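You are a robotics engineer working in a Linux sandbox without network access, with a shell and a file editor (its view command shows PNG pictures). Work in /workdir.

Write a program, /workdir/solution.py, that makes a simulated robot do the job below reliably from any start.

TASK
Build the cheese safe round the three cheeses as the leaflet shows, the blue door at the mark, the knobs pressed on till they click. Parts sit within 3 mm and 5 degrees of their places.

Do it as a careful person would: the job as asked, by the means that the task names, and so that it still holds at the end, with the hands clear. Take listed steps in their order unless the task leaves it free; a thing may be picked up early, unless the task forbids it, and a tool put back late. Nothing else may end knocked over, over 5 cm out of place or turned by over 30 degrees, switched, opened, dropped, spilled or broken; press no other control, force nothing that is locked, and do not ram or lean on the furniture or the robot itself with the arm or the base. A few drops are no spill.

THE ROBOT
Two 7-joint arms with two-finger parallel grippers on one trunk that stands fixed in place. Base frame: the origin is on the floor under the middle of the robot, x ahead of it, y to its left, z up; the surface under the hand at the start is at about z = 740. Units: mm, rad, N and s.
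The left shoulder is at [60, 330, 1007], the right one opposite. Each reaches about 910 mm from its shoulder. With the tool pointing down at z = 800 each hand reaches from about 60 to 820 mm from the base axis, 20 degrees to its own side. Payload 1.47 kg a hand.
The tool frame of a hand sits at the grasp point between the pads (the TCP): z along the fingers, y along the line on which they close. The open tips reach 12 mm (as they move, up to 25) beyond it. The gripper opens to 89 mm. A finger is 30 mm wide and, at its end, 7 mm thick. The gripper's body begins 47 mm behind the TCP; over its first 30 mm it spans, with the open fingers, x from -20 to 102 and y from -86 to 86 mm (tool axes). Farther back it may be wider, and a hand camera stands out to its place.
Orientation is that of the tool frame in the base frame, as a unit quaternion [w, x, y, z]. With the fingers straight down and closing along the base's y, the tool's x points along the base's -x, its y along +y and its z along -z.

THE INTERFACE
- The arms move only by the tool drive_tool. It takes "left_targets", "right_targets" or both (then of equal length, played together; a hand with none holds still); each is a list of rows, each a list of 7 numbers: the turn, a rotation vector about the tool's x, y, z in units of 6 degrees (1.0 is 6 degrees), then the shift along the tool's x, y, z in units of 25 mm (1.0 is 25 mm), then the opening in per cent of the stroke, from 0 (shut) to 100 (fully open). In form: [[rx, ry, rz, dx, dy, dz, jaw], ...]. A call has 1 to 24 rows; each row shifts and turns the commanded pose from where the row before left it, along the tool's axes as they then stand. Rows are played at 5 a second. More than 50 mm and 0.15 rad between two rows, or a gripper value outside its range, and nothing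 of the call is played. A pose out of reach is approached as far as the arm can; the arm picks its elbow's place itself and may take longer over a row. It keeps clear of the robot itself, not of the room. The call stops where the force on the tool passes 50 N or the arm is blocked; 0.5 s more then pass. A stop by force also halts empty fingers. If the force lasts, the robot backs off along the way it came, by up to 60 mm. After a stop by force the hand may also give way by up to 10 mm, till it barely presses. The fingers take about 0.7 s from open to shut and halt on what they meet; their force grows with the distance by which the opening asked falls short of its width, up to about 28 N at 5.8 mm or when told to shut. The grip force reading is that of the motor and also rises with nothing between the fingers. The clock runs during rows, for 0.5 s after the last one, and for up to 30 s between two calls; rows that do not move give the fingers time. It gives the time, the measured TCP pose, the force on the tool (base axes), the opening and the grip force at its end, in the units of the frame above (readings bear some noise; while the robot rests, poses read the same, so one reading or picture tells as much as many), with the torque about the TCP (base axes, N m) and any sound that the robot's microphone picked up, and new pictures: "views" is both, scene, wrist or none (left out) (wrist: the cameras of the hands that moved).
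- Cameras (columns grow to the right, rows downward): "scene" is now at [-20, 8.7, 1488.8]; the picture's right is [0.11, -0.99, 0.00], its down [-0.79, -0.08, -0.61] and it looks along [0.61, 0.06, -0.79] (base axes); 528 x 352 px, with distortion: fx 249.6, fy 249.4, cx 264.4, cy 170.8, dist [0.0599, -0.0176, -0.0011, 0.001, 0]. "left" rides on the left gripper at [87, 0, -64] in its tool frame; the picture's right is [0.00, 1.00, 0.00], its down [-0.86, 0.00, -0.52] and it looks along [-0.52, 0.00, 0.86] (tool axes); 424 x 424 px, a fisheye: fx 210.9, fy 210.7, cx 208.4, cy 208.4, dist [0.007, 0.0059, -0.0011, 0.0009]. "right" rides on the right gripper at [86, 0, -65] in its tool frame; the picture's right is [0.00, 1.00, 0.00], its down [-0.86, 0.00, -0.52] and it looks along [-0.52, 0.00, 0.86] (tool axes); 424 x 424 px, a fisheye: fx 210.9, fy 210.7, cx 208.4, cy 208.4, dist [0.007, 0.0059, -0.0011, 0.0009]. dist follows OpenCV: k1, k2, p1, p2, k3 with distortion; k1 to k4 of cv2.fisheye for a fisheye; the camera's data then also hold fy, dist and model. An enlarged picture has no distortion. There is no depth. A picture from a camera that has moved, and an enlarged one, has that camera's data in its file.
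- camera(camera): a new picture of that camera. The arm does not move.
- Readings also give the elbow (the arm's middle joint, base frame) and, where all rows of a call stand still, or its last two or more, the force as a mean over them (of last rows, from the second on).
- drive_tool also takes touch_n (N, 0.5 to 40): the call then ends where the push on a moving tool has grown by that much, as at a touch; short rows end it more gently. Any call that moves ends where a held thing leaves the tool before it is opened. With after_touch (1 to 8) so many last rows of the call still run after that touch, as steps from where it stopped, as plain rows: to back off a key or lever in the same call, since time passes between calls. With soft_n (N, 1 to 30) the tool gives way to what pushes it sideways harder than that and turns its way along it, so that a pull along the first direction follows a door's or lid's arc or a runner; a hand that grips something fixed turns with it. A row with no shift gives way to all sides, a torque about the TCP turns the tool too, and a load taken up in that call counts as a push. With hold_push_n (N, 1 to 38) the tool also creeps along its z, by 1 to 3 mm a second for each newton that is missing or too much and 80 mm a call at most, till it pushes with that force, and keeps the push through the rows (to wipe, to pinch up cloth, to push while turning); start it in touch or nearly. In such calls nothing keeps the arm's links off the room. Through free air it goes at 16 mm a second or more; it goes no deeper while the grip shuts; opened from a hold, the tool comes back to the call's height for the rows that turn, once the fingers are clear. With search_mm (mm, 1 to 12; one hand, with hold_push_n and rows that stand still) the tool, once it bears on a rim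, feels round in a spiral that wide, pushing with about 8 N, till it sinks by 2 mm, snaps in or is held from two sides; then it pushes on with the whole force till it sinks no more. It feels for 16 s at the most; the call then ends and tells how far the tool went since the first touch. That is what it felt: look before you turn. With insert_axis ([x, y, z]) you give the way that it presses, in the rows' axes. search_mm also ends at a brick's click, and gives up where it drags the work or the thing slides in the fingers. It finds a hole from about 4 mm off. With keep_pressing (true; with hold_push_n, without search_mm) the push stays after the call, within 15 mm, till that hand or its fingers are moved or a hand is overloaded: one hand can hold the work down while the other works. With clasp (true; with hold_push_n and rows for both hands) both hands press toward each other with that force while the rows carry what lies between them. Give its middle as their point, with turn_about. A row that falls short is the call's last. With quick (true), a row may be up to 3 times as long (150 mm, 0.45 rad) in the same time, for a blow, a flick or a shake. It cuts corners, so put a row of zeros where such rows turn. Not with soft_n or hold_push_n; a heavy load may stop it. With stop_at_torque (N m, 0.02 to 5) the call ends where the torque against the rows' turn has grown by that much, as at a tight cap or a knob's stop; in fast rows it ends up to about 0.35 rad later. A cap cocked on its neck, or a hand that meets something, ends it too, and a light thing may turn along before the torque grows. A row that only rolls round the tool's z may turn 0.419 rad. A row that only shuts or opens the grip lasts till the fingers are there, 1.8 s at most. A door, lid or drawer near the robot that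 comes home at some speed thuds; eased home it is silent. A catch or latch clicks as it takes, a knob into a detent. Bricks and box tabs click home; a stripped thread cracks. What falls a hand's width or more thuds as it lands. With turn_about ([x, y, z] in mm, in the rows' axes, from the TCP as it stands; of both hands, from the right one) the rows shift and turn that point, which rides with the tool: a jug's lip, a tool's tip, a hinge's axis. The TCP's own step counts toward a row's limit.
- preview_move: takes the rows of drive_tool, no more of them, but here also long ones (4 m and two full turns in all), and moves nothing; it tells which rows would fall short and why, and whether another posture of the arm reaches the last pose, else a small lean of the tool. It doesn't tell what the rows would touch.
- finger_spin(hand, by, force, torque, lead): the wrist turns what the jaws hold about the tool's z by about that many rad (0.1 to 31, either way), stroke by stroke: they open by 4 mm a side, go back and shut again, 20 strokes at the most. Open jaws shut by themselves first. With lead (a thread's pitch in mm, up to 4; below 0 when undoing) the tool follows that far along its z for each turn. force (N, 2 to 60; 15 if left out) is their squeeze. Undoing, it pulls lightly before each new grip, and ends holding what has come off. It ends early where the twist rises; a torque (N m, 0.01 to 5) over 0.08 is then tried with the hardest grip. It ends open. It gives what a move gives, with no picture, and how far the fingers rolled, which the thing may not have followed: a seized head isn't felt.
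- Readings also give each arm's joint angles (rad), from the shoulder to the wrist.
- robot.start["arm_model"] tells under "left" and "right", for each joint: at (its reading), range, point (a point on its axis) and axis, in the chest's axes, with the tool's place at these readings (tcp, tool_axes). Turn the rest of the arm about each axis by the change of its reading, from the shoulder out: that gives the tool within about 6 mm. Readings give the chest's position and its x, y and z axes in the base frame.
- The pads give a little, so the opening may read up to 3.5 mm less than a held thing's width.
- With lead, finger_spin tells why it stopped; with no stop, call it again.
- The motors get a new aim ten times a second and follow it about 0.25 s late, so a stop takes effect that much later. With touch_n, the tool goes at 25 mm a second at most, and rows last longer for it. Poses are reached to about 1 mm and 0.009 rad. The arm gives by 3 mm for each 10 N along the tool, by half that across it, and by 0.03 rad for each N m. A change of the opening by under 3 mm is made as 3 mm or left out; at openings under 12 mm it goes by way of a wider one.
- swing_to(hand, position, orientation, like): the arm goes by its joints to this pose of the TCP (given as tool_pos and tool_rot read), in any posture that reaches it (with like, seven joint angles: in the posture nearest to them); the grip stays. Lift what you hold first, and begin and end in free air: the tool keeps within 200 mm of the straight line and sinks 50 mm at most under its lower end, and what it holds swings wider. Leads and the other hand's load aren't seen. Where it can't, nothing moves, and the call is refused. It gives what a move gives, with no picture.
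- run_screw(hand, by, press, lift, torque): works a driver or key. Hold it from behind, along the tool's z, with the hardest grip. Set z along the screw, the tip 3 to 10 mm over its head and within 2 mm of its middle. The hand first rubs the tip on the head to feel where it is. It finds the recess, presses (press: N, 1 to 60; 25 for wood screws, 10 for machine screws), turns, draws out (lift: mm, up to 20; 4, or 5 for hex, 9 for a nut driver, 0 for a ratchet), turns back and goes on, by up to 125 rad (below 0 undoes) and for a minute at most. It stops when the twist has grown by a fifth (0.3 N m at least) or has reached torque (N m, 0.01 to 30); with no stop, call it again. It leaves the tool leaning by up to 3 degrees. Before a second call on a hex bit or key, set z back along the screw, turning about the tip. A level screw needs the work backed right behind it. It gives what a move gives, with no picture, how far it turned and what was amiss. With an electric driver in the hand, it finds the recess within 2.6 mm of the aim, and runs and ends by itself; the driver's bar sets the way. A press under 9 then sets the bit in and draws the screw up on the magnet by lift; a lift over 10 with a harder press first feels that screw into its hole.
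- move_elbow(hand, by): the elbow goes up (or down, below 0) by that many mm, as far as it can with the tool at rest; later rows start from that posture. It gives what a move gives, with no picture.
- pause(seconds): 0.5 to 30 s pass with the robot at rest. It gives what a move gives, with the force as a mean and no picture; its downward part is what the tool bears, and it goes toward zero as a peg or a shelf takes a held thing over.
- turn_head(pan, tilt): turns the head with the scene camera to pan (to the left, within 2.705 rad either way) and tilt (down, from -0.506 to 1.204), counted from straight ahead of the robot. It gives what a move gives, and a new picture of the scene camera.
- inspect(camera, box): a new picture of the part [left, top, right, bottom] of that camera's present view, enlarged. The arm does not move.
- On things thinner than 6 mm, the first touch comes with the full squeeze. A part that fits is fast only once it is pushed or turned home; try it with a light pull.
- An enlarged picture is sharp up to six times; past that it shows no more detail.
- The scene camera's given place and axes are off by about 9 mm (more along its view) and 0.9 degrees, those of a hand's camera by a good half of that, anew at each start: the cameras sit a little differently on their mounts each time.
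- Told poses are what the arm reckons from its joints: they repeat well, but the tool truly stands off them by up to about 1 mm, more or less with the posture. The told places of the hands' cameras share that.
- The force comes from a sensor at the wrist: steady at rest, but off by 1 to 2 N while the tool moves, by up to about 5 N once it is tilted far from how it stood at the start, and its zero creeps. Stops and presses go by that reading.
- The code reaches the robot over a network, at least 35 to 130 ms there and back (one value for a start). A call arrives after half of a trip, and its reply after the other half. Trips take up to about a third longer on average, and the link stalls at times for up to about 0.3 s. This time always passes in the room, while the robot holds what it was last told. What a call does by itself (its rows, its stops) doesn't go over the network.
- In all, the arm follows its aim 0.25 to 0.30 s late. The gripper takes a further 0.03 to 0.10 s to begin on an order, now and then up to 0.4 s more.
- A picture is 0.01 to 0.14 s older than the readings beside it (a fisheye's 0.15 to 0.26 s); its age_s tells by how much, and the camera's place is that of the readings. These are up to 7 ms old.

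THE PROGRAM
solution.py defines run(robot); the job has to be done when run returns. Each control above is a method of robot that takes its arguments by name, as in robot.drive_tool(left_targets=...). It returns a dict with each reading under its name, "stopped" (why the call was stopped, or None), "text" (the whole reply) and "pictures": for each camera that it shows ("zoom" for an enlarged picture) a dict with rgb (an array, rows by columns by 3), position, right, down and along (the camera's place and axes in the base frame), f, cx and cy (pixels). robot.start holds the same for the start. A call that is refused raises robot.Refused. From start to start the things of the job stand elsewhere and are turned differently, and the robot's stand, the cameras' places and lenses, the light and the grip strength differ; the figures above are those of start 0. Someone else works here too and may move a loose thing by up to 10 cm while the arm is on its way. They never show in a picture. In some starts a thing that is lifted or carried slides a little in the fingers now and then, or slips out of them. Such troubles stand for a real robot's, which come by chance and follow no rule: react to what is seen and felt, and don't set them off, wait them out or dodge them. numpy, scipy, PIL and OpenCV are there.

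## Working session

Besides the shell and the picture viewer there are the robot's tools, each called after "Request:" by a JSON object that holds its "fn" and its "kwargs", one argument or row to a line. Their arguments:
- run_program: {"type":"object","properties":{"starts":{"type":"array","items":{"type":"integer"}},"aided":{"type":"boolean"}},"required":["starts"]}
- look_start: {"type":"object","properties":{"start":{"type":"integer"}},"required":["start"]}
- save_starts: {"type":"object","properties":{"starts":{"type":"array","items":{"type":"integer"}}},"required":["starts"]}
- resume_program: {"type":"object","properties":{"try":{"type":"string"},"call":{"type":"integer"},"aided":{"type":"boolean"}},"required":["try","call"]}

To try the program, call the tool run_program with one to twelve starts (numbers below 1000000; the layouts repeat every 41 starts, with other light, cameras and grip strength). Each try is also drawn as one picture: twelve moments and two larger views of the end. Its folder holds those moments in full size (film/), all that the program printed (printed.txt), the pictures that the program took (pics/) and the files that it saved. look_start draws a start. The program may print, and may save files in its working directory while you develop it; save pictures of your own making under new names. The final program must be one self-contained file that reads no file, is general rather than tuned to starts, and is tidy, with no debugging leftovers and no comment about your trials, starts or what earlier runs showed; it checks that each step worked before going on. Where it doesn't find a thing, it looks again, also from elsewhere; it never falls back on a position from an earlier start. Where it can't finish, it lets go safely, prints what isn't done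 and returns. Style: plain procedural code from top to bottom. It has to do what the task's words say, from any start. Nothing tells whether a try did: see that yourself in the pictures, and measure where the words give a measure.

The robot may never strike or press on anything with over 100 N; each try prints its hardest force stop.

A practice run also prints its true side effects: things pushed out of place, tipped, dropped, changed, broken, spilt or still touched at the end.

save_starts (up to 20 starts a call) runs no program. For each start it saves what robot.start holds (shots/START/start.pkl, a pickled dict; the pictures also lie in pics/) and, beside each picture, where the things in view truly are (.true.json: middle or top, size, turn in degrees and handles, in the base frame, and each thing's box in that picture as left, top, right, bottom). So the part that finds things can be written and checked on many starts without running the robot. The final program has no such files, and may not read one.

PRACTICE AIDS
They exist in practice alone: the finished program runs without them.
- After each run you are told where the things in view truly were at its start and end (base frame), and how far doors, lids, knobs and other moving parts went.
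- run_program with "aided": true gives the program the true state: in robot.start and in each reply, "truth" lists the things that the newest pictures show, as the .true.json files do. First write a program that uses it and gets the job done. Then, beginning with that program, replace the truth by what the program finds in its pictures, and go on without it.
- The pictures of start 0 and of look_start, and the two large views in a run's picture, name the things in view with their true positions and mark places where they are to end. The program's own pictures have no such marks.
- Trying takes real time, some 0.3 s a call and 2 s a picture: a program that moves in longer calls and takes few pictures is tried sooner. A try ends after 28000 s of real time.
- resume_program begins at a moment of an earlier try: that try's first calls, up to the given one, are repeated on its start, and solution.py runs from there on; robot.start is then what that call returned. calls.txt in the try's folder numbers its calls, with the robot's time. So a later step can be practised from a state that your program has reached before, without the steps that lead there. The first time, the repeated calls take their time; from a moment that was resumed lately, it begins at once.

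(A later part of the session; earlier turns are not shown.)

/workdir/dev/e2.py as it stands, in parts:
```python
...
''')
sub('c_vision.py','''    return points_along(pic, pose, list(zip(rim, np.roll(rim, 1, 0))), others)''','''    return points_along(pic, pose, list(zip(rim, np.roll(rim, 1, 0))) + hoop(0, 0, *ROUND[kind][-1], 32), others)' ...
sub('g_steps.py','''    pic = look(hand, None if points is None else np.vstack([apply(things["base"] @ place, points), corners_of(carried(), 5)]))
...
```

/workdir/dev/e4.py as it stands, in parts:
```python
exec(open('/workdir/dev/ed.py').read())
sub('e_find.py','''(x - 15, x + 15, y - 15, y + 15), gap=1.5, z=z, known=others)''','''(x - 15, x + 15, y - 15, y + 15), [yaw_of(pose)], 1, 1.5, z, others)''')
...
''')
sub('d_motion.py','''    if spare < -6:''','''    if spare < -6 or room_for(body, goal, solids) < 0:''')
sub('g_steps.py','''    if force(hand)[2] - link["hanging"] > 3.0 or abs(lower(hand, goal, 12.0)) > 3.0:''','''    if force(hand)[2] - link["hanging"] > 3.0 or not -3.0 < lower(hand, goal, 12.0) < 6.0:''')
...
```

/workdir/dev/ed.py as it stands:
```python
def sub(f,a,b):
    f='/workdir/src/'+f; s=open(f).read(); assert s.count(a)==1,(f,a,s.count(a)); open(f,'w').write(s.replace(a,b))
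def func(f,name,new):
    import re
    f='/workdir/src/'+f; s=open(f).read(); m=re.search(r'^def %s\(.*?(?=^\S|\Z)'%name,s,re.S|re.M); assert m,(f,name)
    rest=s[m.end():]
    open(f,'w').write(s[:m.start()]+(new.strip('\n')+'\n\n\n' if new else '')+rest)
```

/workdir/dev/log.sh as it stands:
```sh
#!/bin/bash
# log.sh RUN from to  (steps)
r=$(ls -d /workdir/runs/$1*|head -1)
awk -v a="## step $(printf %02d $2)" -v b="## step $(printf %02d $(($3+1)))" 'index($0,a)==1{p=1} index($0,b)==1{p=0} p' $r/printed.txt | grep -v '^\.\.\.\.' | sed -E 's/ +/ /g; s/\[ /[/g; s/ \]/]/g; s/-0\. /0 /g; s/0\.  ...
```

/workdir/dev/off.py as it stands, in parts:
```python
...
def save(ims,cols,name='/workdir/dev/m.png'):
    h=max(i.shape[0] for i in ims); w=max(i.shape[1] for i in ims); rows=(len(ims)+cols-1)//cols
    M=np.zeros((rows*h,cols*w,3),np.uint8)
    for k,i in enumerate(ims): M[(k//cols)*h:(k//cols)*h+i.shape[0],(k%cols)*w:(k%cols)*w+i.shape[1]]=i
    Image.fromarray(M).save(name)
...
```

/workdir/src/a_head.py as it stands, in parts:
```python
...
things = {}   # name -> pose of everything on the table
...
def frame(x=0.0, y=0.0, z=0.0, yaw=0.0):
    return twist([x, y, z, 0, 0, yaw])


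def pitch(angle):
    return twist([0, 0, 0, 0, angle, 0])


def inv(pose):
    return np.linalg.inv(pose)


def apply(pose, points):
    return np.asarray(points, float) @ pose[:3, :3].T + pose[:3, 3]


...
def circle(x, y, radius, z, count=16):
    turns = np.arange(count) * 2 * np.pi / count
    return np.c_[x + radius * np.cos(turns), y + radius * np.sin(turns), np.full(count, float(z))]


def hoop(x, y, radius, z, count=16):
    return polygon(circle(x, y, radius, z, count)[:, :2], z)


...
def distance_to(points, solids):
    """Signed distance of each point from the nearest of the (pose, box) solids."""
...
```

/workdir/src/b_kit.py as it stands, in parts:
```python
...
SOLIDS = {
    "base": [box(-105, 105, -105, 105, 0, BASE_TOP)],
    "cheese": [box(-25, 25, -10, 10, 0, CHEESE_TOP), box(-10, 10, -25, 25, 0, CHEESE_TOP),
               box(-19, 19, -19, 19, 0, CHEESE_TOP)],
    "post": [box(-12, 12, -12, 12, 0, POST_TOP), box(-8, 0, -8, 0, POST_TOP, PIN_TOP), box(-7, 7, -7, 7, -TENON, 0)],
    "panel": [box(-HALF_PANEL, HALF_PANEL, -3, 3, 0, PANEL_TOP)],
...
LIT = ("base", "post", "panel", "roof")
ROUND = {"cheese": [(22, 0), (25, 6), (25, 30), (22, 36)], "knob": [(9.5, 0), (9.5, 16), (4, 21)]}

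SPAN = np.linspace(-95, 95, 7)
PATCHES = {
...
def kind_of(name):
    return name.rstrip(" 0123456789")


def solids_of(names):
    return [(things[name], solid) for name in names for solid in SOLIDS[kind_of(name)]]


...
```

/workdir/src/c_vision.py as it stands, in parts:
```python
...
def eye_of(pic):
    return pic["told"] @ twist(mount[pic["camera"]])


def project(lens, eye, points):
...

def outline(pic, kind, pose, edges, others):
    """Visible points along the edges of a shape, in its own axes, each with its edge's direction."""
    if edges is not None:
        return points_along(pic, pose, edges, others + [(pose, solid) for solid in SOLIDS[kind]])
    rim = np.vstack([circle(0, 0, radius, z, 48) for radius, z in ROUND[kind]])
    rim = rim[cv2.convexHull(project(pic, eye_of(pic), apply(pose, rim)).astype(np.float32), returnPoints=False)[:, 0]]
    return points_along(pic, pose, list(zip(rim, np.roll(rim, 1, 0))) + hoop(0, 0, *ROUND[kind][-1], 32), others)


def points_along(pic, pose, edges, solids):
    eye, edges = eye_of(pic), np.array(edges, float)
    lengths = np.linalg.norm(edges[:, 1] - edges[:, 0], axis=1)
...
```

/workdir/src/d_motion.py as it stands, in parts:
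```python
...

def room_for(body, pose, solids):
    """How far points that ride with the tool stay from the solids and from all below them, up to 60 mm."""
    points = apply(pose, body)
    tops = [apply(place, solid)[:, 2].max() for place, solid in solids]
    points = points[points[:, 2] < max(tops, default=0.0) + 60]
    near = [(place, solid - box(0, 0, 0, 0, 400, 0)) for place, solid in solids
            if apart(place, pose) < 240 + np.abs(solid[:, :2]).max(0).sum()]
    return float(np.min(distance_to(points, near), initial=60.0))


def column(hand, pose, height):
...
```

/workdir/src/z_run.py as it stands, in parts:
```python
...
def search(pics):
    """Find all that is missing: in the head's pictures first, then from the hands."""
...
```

```bash
cd /workdir; W=200 dev/log.sh 033_start15 19 20 | head -40; python - <<'E'
from PIL import Image
a=[Image.open(f'runs/033_start15/film/{n}.png') for n in ('07_621s','08_782s')]+[Image.open(f'runs/033_start18/film/'+sorted(__import__('os').listdir('runs/033_start18/film'))[i]) for i in (7,8)]
w,h=a[0].size; print(w,h)
m=Image.new('RGB',(2*w,2*h))
for i,x in enumerate(a): m.paste(x,((i%2)*w,(i//2)*h))
m.save('dev/m.png')
E
```

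```text
## step 19 install knob
 [473] grasp cost 5.5 right knob 2 at [576. -500 740.] tilt 0
 [476] fit#177 knob d[1.52 0.15 0 0 0 0.] share 0.74 at [577.52 -499.85 740.] 0.0
 [479] set_jaw t=769.9 ['right', 0.0] -> pos [577.4 -499.5 768.7] F [-0.7 -0.2 0.4] w 18.9 g 26.9 
 [481] drive_tool t=775.2 stopped=stopped in row 18 (right hand): the held thing left the tool; the commanded pose is now the measured one ['heard: thud, thud, thud, thud']
!! [481] t=775.2 TROUBLE ('the knob slipped out of the fingers',) in check_load < drive < travel < hover < bring < put_knob
 [482] drive_tool t=779.8 stopped=None ['heard: thud, thud, thud, thud']
 [490] fit#178 base d[-0.21 0.78 0 0 0 0.11] share 0.68 at [530.82 49.49 740.] -78.0
 [490] fit#179 base d[-0.2 -14.57 0.01 0 -0.01 0.09] share 0.70 at [515.79 46.33 740.01] -78.1
 [490] fit#180 post rack d[-0.3 -1.11 -0.16 0.01 -0.01 0.16] share 0.95 at [454.97 306.42 739.84] -96.8
 [490] fit#181 post rack d[-0.29 -1.11 -0.17 0 -0.01 0.16] share 0.95 at [454.97 306.41 739.83] -96.8
 [490] fit#182 panel rack d[-0.86 -1.26 -0.07 0.04 0 0.22] share 1.00 at [619.06 294.95 739.93] -97.3
 [490] fit#183 panel rack d[-0.86 -1.26 -0.07 0.04 0 0.22] share 1.00 at [619.06 294.95 739.93] -97.2
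 [490] grasp cost 4.6 right knob 3 at [504. -512. 740.] tilt 0
 [493] fit#184 knob d[0.9 -0.59 0 0 0 0.] share 0.78 at [506.4 -512.59 740.] 0.0
 [496] set_jaw t=794.4 ['right', 0.0] -> pos [505.9 -512. 768.5] F [-0.7 -0.3 0.3] w 18.9 g 26.8 
 [500] hand#185 knob 3 slid [-1.55 -0.94 0.66 0.2 0 -0.02] merit 0.78 
 [502] fit#186 roof d[-1.01 -1. -0.1 0.01 -0.01 -0.04] share 0.82 at [529.12 50.1 899.9] -78.0
 [502] fit#187 roof d[-1.01 -1. -0.11 0.01 -0.01 -0.04] share 0.82 at [529.12 50.1 899.89] -78.0
 [503] settle t=804.9 ['right'] -> pos [465.7 -50.5 952.8] F [-0.8 -0.3 0.5] w 18.9 g 26.7 miss [-0.1 0.41 0.37] rot [-0.01 -0.07 0.12]
 [504] lower t=806.3 ['right', 4.0] -> 10.03 pos [466.2 -49.7 949.2] F [-0.7 -0.5 0.5] w 18.9 g 27.2 
 [507] hand#188 knob 3 slid [0.3 0.17 0.39 -0.19 0 -0.15] merit 0.78 
 [508] settle t=810.2 ['right'] -> pos [464.9 -49.8 953.7] F [-0.5 -0.2 0.3] w 18.9 g 27.0 miss [-0.14 -0.25 -0.14] rot [-0.12 -0.04 -0.19]
 [509] lower t=812.0 ['right', 4.0] -> 0.34 pos [465.1 -50.1 939.9] F [-0.7 -0.1 1.] w 18.9 g 27.3 
 [510] set_jaw t=813.1 ['right', 42.0] -> pos [465.1 -50.2 939.8] F [-0.6 -0.3 0.3] w 41.9 g 0.1 
== 19: call 511 t=814.2 real 1217 q [0.06 0.08 0.56]
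## step 20 g
 [513] set_jaw t=816.4 ['right', 0.0] -> pos [464.4 -48.7 966.5] F [-0.6 -0.4 0.5] w 0.0 g 21.7 
 [514] drive_tool t=818.9 stopped=stopped in row 9 (right hand): the force on the tool changed by as much as was asked; the commanded pose now lies on the row's line, as far along as t ['heard: snap']
 [515] press t=819.9 ['knob 3'] -> 
== 20: call 515 t=819.9 real 1228 q [0.07 0.09 0.56]
640 400
```

View /workdir/dev/m.png

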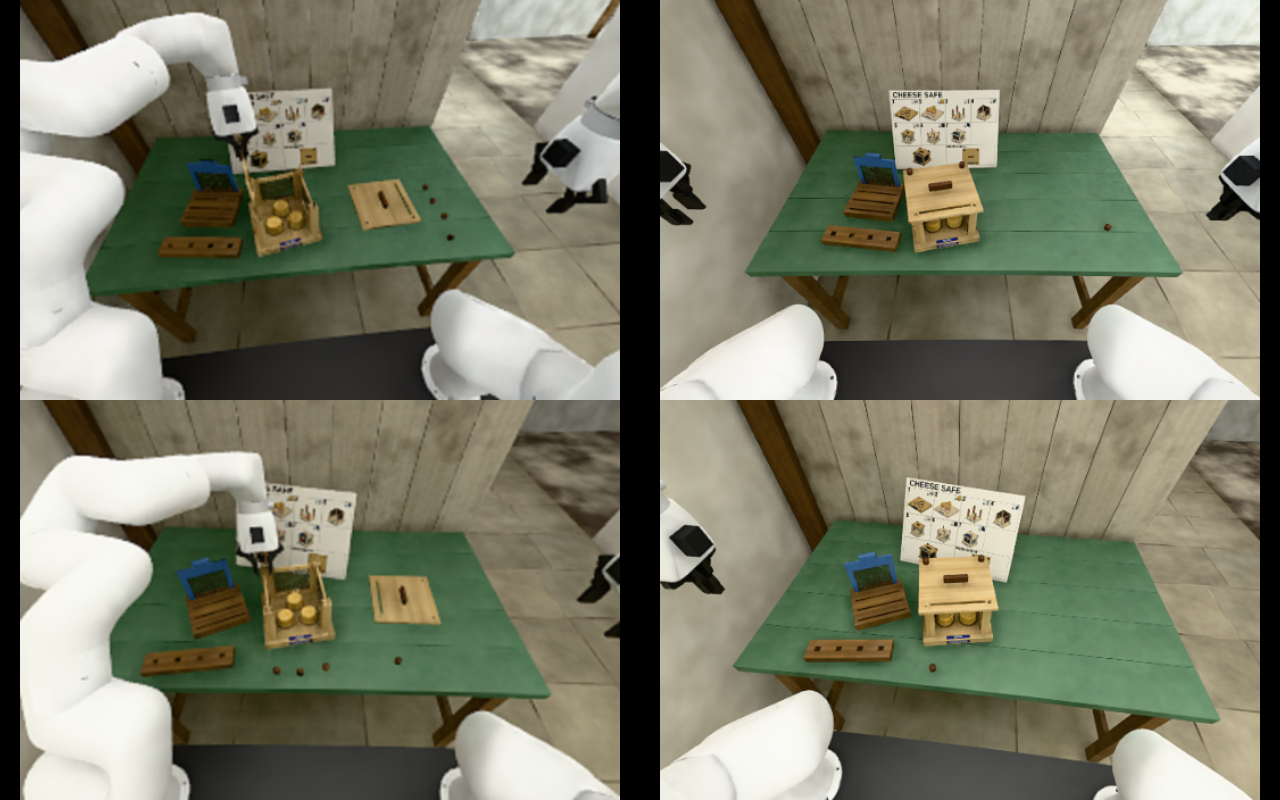

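```bash
cd /workdir; python - <<'E'
import re,glob,numpy as np
for r in sorted(glob.glob('runs/03[23]_start*')):
    out=[]
    for l in open(r+'/printed.txt'):
        m=re.search(r'\[(\d+)\] (hand|head|edge)#\d+ (\w+) ?\d? slid \[([^\]]*)\] merit ([\d.]+)',l)
        if m:
            v=np.array(m.group(4).split(),float)
            if abs(v[2])>2.5 or abs(v[4])>2 or abs(v[0])>3: out.append(f"{m.group(1)}:{m.group(3)}/{m.group(2)[:2]} x{v[0]:.0f} z{v[2]:.0f} r{v[4]:.0f} m{m.group(5)}")
        if 'slipped' in l: out.append('OUT '+l[3:9]+l.split("the ")[1][:5])
    print(r[5:],' | '.join(out))
E
```

```text
032_start0 352:panel/he x-2 z3 r0 m0.99 | OUT [514] knob  | OUT end 83panel
032_start7 324:panel/he x-1 z7 r1 m0.97
032_start9 51:knob/ha x-3 z1 r0 m0.95
033_start12 
033_start13 
033_start14 
033_start15 OUT [47] tknob  | OUT [481] knob  | OUT end 98knob 
033_start16 146:post/ha x-2 z3 r-0 m0.86 | OUT [344] roof  | 365:roof/ha x0 z5 r-0 m0.89 | 404:knob/ha x-3 z1 r-0 m0.75 | OUT end 77roof 
033_start17 118:cheese/ha x-0 z3 r-0 m0.83 | 151:cheese/ha x-0 z3 r0 m0.74
033_start18 160:post/ha x-1 z30 r1 m0.82 | 206:post/ha x-1 z16 r0 m0.86 | 319:panel/he x-1 z1 r2 m0.95 | OUT [430] knob  | OUT end 95knob 
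033_start19 286:panel/he x17 z2 r-0 m0.83 | 339:panel/he x-14 z1 r0 m0.82
```

```bash
cd /workdir; W=190 dev/log.sh 033_start15 2 2 | grep -B7 -A14 slipped | head -40; sed -n '38,48p' runs/033_start15/calls.txt | tr '\n' ';'; echo; echo; W=190 dev/log.sh 033_start16 14 14 | head -24;  sed -n '338,345p' runs/033_start16/calls.txt | tr '\n' ';'; echo; echo; grep -B6 -A3 "TROUBLE.*slipped" runs/032_start0/printed.txt | cut -c1-190; sed -n '505,515p' runs/032_start0/calls.txt | tr '\n' ';'
```

```text
 [36] fit#40 panel rack d[-0.08 0.32 0.03 0.01 0.01 0.01] share 0.86 at [619.28 294.9 740.03] -97.2
 site [520 30.] from [635.38 17.12] turn 0 strain [2.25] ['knob 1', 'knob 2', 'knob 3', 'knob 4']
 [36] grasp cost 2.8 right knob 1 at [408. 96. 740.] tilt 0
 [39] fit#41 knob d[-2.26 0.39 0 0 0 0.] share 0.78 at [407.24 97.89 740.] 0.0
 [42] set_jaw t=89.5 ['right', 0.0] -> pos [406.8 97.8 768.3] F [-0.2 0 0.2] w 18.9 g 26.9 
 [46] hand#42 knob 1 slid [-1.85 -0.66 0.85 0.38 0 -0.02] merit 0.76 
 [47] drive_tool t=98.8 stopped=stopped in row 2 (right hand): the held thing left the tool; the commanded pose is now the measured one []
!! [47] t=98.8 TROUBLE ('the knob slipped out of the fingers',) in check_load < drive < settle < g < set_in < set_down
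 [56] fit#43 base d[-0.23 -0.49 0.17 0.03 -0.01 -0.02] share 0.91 at [634.85 17.25 740.17] -78.2
 [56] fit#44 base d[-0.23 -0.49 0.17 0.03 -0.01 -0.02] share 0.91 at [634.85 17.25 740.17] -78.2
 [56] fit#45 roof d[-0.52 0.17 0.21 -0.04 -0.03 -0.01] share 0.99 at [589.38 -313.09 740.21] 4.4
 [56] fit#46 roof d[-0.52 0.17 0.21 -0.04 -0.03 -0.01] share 1.00 at [589.38 -313.09 740.21] 4.4
 [56] fit#47 post rack d[-0.02 -0.66 -0.13 0.01 -0.01 0.03] share 0.93 at [454.81 306.49 739.87] -96.7
 [56] fit#48 post rack d[-0.02 -0.67 -0.13 0.01 -0.01 0.03] share 0.93 at [454.8 306.49 739.87] -96.7
 [56] fit#49 panel rack d[-0.05 -0.56 -0.01 0.01 0.02 -0.03] share 0.84 at [618.73 295.01 739.99] -97.2
 [56] fit#50 panel rack d[-0.05 -0.56 -0.02 0.01 0.02 -0.03] share 0.84 at [618.74 295.01 739.98] -97.2
 site [530 50.] from [634.85 17.25] turn 0 strain [2.26] ['knob 2', 'knob 3', 'knob 4']
 [56] grasp cost 3.0 right knob 2 at [477. 126. 740.] tilt 0
 [60] fit#51 knob d[0.08 -0.32 0 0 0 0.] share 0.00 at [462.08 125.68 740.] 0.0
 [62] follow knob 2 True [477. 126.] -> [393. 126.]
 [62] grasp cost 0.5 right knob 2 at [393. 126. 740.] tilt 0
 [65] fit#52 knob d[1.42 0.33 0 0 0 0.] share 0.65 at [391.42 126.33 740.] 0.0
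38 84.6 s pause;39 84.7 s inspect;40 85.9 s drive_tool;41 88.2 s drive_tool;42 89.5 s drive_tool;43 90.8 s drive_tool;44 95.6 s drive_tool;45 96.8 s pause;46 96.9 s inspect;47 98.8 s drive_tool;48 103.9 s drive_tool;

## step 14 install roof
 [336] grasp cost 2.0 right roof at [532.87 -232.88 740.] tilt 0
 [339] fit#140 roof d[0.12 -1.03 0.35 -0.01 0.01 -0.01] share 1.00 at [533.9 -232.76 740.35] 89.6
 [339] fit#141 roof d[0.12 -1.03 0.34 -0.01 0.01 -0.01] share 1.00 at [533.9 -232.76 740.34] 89.6
 [342] set_jaw t=532.9 ['right', 0.0] -> pos [533.4 -233.6 777.4] F [0 0 -0.3] w 14.1 g 27.8 
 [344] drive_tool t=535.4 stopped=stopped in row 4 (right hand): the held thing left the tool; the commanded pose is now the measured one []
!! [344] t=535.4 TROUBLE ('the roof slipped out of the fingers',) in check_load < drive < travel < hover < bring < put_roof
 [354] fit#142 base d[0.78 -0.13 -0.1 -0.02 0.01 -0.45] share 1.00 at [500.15 93.84 739.9] 96.5
 [354] fit#143 base d[0.78 -0.13 -0.09 -0.02 0.01 -0.45] share 1.00 at [500.15 93.84 739.91] 96.5
 [354] fit#144 roof d[-0.31 -2.06 0.35 -0.04 0.04 -0.06] share 0.93 at [535.96 -233.08 740.35] 89.6
 [354] fit#145 roof d[-0.31 -2.06 0.36 -0.04 0.04 -0.06] share 0.93 at [535.95 -233.08 740.36] 89.6
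 [354] fit#146 post rack d[0.42 0.85 -0.24 0 -0.03 -0.04] share 0.97 at [349.03 369.63 739.76] -83.5
 [354] fit#147 post rack d[0.42 0.85 -0.24 0 -0.03 -0.04] share 0.97 at [349.03 369.63 739.76] -83.5
 [354] fit#148 panel rack d[0.26 0.56 0.09 0.06 -0.04 -0.01] share 1.00 at [533.42 336.56 740.09] -89.9
 [354] fit#149 panel rack d[0.26 0.56 0.1 0.06 -0.04 -0.01] share 1.00 at [533.42 336.56 740.1] -89.9
 [354] grasp cost 2.6 right roof at [535.96 -233.08 740.] tilt 0
 [357] fit#150 roof d[0.36 -1.01 0.44 0.01 -0.03 -0.01] share 1.00 at [536.97 -232.73 740.44] 89.6
 [357] fit#151 roof d[0.36 -1.01 0.44 0.01 -0.03 -0.01] share 1.00 at [536.97 -232.73 740.44] 89.6
 [360] set_jaw t=557.2 ['right', 0.0] -> pos [537.4 -232.8 777.4] F [-1.2 -0.6 0.2] w 14.1 g 28.0 
 [365] hand#152 roof slid [0.23 -0.77 4.67 -0.15 -0.02 0.15] merit 0.89 
 [366] settle t=569.6 ['right'] -> pos [499.7 94.7 966.9] F [-0.4 0.1 -2.5] w 14.1 g 27.9 miss [0.14 -0.14 0.17] rot [0.08 0.06 -0.04]
 [367] lower t=571.8 ['right', 10.0] -> 0.23 pos [500.4 94.5 942.3] F [0.1 -1. 4.6] w 14.1 g 28.0 
 [368] set_jaw t=573.4 ['right', 40.0] -> pos [500.3 94.4 942.4] F [-0.4 0 0.] w 39.6 g 0.1 
 [372] fit#153 roof d[-0.52 0.11 0.42 0 -0.03 -0.08] share 0.99 at [500.46 94.18 900.42] 95.9
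338 527.7 s pause;339 527.8 s inspect;340 529.5 s drive_tool;341 531.7 s drive_tool;342 532.9 s drive_tool;343 534.0 s drive_tool;344 535.4 s drive_tool;345 540.8 s drive_tool;

== 20: call 506 t=769.9 real 1250 q [-0.08 -0.17  0.48]
## step 21 install knob
  [506] grasp cost 4.5 right knob 4 at [ 480. -512.  740.] tilt 0
  [509] fit#174 knob d[ 1.   -0.15  0.    0.    0.    0.  ] share 0.92 at [ 481.   -510.65  740.  ] 0.0
  [512] set_jaw t=780.2 ['right', 0.0] ->  pos [ 481.6 -510.9  768.3] F [-0.3 -0.4  0.2] w 18.8 g 28.1 
  [514] drive_tool t=785.5 stopped=stopped in row 18 (right hand): the held thing left the tool; the commanded pose is now the measured one []
!! [514] t=785.5 TROUBLE ('the knob slipped out of the fingers',) in check_load < drive < travel < hover < bring < put_knob
  [523] follow base False [529.18 -70.07] -> [529.18 -70.07]
  [523] follow post rack False [519.39 185.78] -> [519.39 185.78]
  [523] follow panel rack False [737.49 286.77] -> [737.49 286.77]
505 768.8 s drive_tool;506 769.9 s drive_tool;507 774.3 s drive_tool;508 775.4 s pause;509 775.6 s inspect;510 776.7 s drive_tool;511 779.0 s drive_tool;512 780.2 s drive_tool;513 781.4 s drive_tool;514 785.5 s drive_tool;515 790.2 s drive_tool;
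```

```bash
cd /workdir; python - <<'E'
from PIL import Image
a=[Image.open(f'runs/033_start15/fit{n:03d}.jpg') for n in (41,42,177,185,188,52)]
w,h=a[0].size; print([x.size for x in a])
m=Image.new('RGB',(3*520,2*520))
for i,x in enumerate(a): m.paste(x.resize((520,520)),((i%3)*520,(i//3)*520))
m.save('dev/m.png')
E
cat dev/p.py dev/ed.py; cat dev/t11.py
```

```text
[(636, 636), (636, 636), (636, 636), (636, 636), (636, 636), (636, 636)]
exec(open('/workdir/dev/off.py').read())
link['now']={}; link['at work']='right'
for h in SHOULDER:
    P=park_pose(h); link['now'][h+'_tool_pos']=P[:3,3]; link['now'][h+'_tool_rot']=np.roll(Rotation.from_matrix(P[:3,:3]).as_quat(),1); link['now'][h+'_gripper_width']=88
ims=[]
def plot(path,extra=()):
    im=np.full((350,560,3),255,np.uint8)
    px=lambda p:np.rint(np.c_[(560-p[:,1])/2,(950-p[:,0])/2]).astype(np.int32)
    def poly(pose,solid,c,t=1): cv2.polylines(im,[px(apply(pose,[[solid[0,0],solid[0,1],0],[solid[1,0],solid[0,1],0],[solid[1,0],solid[1,1],0],[solid[0,0],solid[1,1],0]]))],True,c,t)
    bl=in_the_way(path)
    for n in things: poly(things[n],SOLIDS[kind_of(n)][0],(255,0,0) if n in bl else (0,0,0))
    for p in path[::3]: poly(p,SOLIDS['base'][0],(200,200,255))
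    poly(path[-1],SOLIDS['base'][0],(0,0,255),2)
    for p in (path[0],path[-1]): poly(p,box(-35,35,-100,-92,0,0),(0,0,255),2)
    for p in extra: poly(p,box(-8,8,-8,8,0,0),(0,160,0),2)
    cv2.polylines(im,[px(np.array([[np.polyval(link['edge'],y),y] for y in(-600,600)]))],False,(0,150,0))
    return im
for s in (map(int,sys.argv[1:]) if sys.argv[1:] else range(12)):
    things.clear(); seat.clear(); mount['scene']=np.zeros(6)
    pics=[picture(p,'scene') for p in pickle.load(open(f'runs/009_start{s}/survey.pkl','rb'))]
    b=[frame(*x['centre'][:2],740,x['yaw']) for x in truth(s) if 'base' in x['name']][0]
    things['base']=b; register_head(pics); find_edge(pics); survey(pics); [refine(pics,n) for n in ("roof",*RACKED)]; m=missing(); t=time.time()
    path=choose_site(); t=time.time()-t; site=path[-1]; bl=in_the_way(path)
    g=sliding_grip(path) if len(path)>1 else (0,None,None)
    print(s,m,'site',site[:2,3],'turn',round(wrap(yaw_of(site)-yaw_of(b))),'dL',round(apart(site,frame(60,330))),'strain',site_strain(site[None]),'grip',round(g[0],1),g[1:3],bl,f'{t:.1f}s')
    ims.append(plot(path,[free_place(n,path) for n in bl]))
    print('    rack err',np.mean([ (things[f'post {i+1}'][:2,3]-x['centre'][:2]) for i,x in enumerate([x for x in truth(s) if 'grooved' in x['name']])],0),np.mean([ (things[f'panel {i+1}'][:2,3]-x['centre'][:2]) for i,x in enumerate([x for x in truth(s) if 'gauze' in x['name']])],0))
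save(ims,3)
def sub(f,a,b):
    f='/workdir/src/'+f; s=open(f).read(); assert s.count(a)==1,(f,a,s.count(a)); open(f,'w').write(s.replace(a,b))
def func(f,name,new):
    import re
    f='/workdir/src/'+f; s=open(f).read(); m=re.search(r'^def %s\(.*?(?=^\S|\Z)'%name,s,re.S|re.M); assert m,(f,name)
    rest=s[m.end():]
    open(f,'w').write(s[:m.start()]+(new.strip('\n')+'\n\n\n' if new else '')+rest)
exec(open('/workdir/dev/off.py').read())
ims=[]
for f in sys.argv[1:]:
    pics,kind,pose,span,slack,edges,others,pivot=replay('/workdir/runs/'+f+'.pkl')
    ims.append(np.asarray(pics[0]['rgb']))
save(ims,3)
```

View /workdir/dev/m.png

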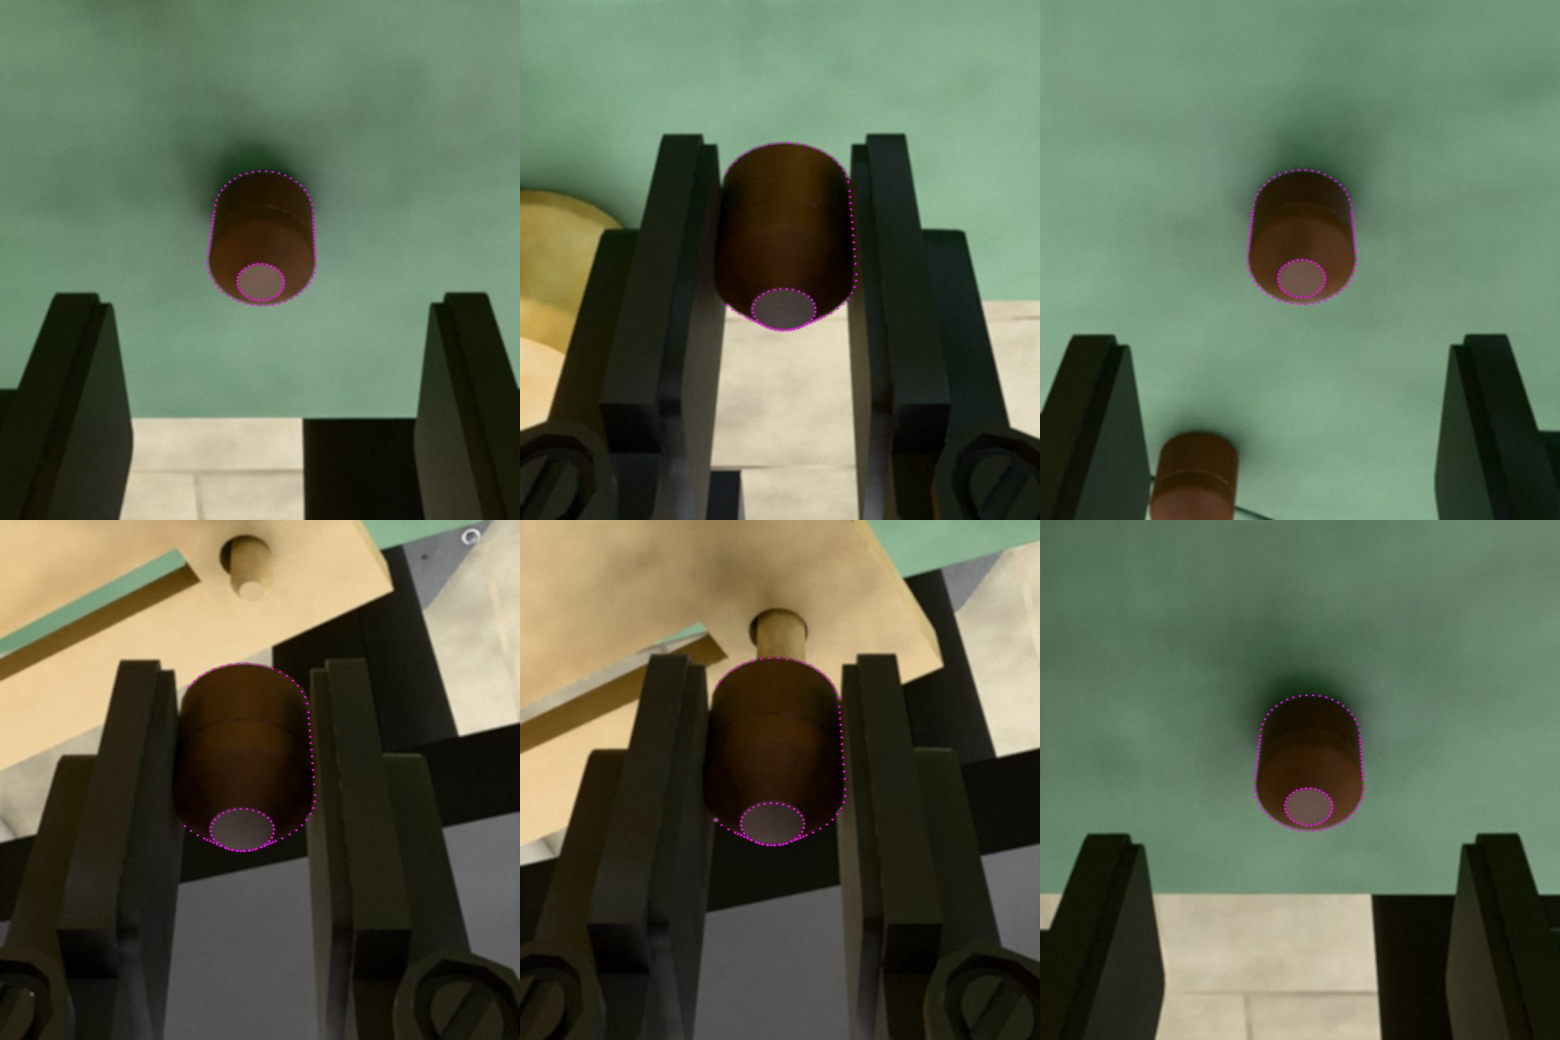

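```bash
cd /workdir; cp -r src dev/src_033
cat > dev/e1.py <<'E'
exec(open('/workdir/dev/ed.py').read())
sub('b_kit.py','''"knob": [(9.5, 0), (9.5, 16), (4, 21)]}
''','''"knob": [(9.5, 0), (9.5, 16), (4, 21)]}
ON_SIDE = {kind: frame(-rims[-1][1] / 2, 0, rims[1][0]) @ pitch(90) for kind, rims in ROUND.items()}   # top toward +x
''')
sub('b_kit.py','''def solids_of(names):''','''def lying(name):
    return things[name][2, 2] < 0.5


def footing(name):
    """The upright pose under the middle of a thing, also if it lies on its side."""
    return things[name] @ inv(ON_SIDE[kind_of(name)]) if lying(name) else things[name]


def solids_of(names):''')
func('c_vision.py','outline','''
def outline(pic, kind, pose, edges, others):
    """Visible points along the edges of a shape, in its own axes, each with its edge's direction."""
    if edges is not None:
        return points_along(pic, pose, edges, others + [(pose, solid) for solid in SOLIDS[kind]])
    rim = np.vstack([circle(0, 0, radius, z, 48) for radius, z in ROUND[kind]])
    rim = rim[cv2.convexHull(project(pic, eye_of(pic), apply(pose, rim)).astype(np.float32), returnPoints=False)[:, 0]]
    level = apply(inv(pose), eye_of(pic)[:3, 3])[2]
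    end = hoop(0, 0, *ROUND[kind][-1], 32) if level > ROUND[kind][-1][1] else []
    return points_along(pic, pose, list(zip(rim, np.roll(rim, 1, 0))) + end, others)
''')
func('d_motion.py','room_for','''
def room_for(body, pose, solids):
    """How far points that ride with the tool stay from the solids and from all below them, up to 60 mm."""
    points, room = apply(pose, body), 60.0
    for place, solid in solids:
        middle, size = apply(place, solid.mean(0)), np.abs(place[:3, :3]) @ (solid[1] - solid[0]) / 2
        near = points[(points[:, 2] < middle[2] + size[2] + room) & (np.abs(points - middle)[:, :2] < size[:2] + room).all(1)]
        room = np.min(distance_to(np.maximum(near, [-np.inf, -np.inf, middle[2]]), [(place, solid)]), initial=room)
    return float(room)
''')
E
python dev/e1.py; cat dev/off.py; cat dev/t12.py | head -30
```

```text
# offline loader
import sys, pickle, json, time, glob
from PIL import Image
for f in sorted(glob.glob('/workdir/src/[a-y]_*.py')): exec(compile(open(f).read(),f,'exec'))
np.set_printoptions(precision=2,suppress=True,linewidth=200)
for c in('scene','left','right'): mount[c]=np.zeros(6)
def loadpic(path):
    d=json.load(open(path+'.json')); d['rgb']=np.array(Image.open(path+'.png').convert('RGB')); return d
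def truth(s): return json.load(open(f'/workdir/shots/{s}/pics/000_scene.true.json'))['things']
def draw(pic,items,k=2):
    im=cv2.resize(np.asarray(pic['rgb']),None,fx=k,fy=k,interpolation=cv2.INTER_CUBIC)
    for kind,pose,edges in items:
        pts,_=outline(pic,kind,pose,EDGES.get(kind) if edges is None else edges,[])
        if len(pts):
            for u in project(pic,eye_of(pic),apply(pose,pts)): cv2.circle(im,tuple(np.rint(((u+.5)*k-.5)*16).astype(int).tolist()),14,(255,0,255),-1,cv2.LINE_AA,4)
    return im
def save(ims,cols,name='/workdir/dev/m.png'):
    h=max(i.shape[0] for i in ims); w=max(i.shape[1] for i in ims); rows=(len(ims)+cols-1)//cols
    M=np.zeros((rows*h,cols*w,3),np.uint8)
    for k,i in enumerate(ims): M[(k//cols)*h:(k//cols)*h+i.shape[0],(k%cols)*w:(k%cols)*w+i.shape[1]]=i
    Image.fromarray(M).save(name)
def replay(path):
    slim,kind,pose,span,slack,edges,others,pivot,m=pickle.load(open(path,'rb')); mount.update(m)
    pics=[dict(p,soft=cv2.GaussianBlur(np.asarray(p["rgb"], np.float32), (0, 0), 0.7)) for p in slim]
    return pics,kind,pose,span,slack,edges,others,pivot
def misses(pic,kind,pose,edges=None,others=(),lit=False,reach=4):
    pts,ways=outline(pic,kind,pose,EDGES.get(kind) if edges is None else edges,list(others))
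    pts,pix,nor=edge_matches(pic,pose,pts,ways,reach,lit)
    s=np.linalg.norm(sensitivity(pic,pose,pts,nor)[:,:3],axis=1)
    return pts,((pix-project(pic,eye_of(pic),apply(pose,pts)))*nor).sum(1)/s
exec(open('/workdir/dev/off.py').read())
from multiprocessing import Pool
cases=pickle.load(open('/workdir/dev/heldcases.pkl','rb'))
cases=[c for c in cases if '/028' in c[0] and c[1]!='panel' and not('028_start7' in c[0] and 60<int(c[0][-7:-4])<100)]
def one(a):
    i,(f,kind)=a; rng=np.random.default_rng(i)
    pics,kind,pose,span,slack,edges,others,pivot=replay(f); pic=pics[0]; hand=pic['camera']
    globals()['look']=lambda *a:pic; T=pose@pivot; held=inv(pivot); globals()['tool']=lambda h:T; globals()['force']=lambda h:np.zeros(3)
    load[hand]=kind,held; measure_load(hand); ref=load[hand][1]; out=[np.r_[untwist(ref@inv(held)),fit_load(hand,pic,ref,[0]*6,[.1]*6)[1]]]
    for k in range(3):
        d=[rng.uniform(-5,5),0,rng.uniform(0,25 if kind=='post' else 12),0,rng.uniform(-8,8)*(kind not in ROUND),0]
        load[hand]=kind,inv(twist(d))@held
        try: measure_load(hand); e=inv(ref)@load[hand][1]; out.append(np.r_[np.hypot(*e[:2,3]),e[2,3]])
        except Trouble: out.append(np.array([99,99]))
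    return f[14:-4],kind,out
with Pool(2) as p:
    R=p.map(one,list(enumerate(cases)))
for kind in('cheese','knob','post','roof','door'):
    r=[x for x in R if x[1]==kind]; D=np.array([x[2][0] for x in r]); E=np.abs(np.array([x[2][1:] for x in r]).reshape(-1,2))
    print(kind,len(r),'unmoved mean',D.mean(0),'max',np.abs(D).max(0),'| slid xy,z med',np.median(E,0),'bad',((E[:,0]>1.5)|(E[:,1]>3)).sum(),'of',len(E))
    for x in r:
        if np.abs(x[2][0]).max()>2.5 or np.abs(x[2][1:]).max()>3: print('   ',x[0],*[np.round(v,1) for v in x[2]])
```

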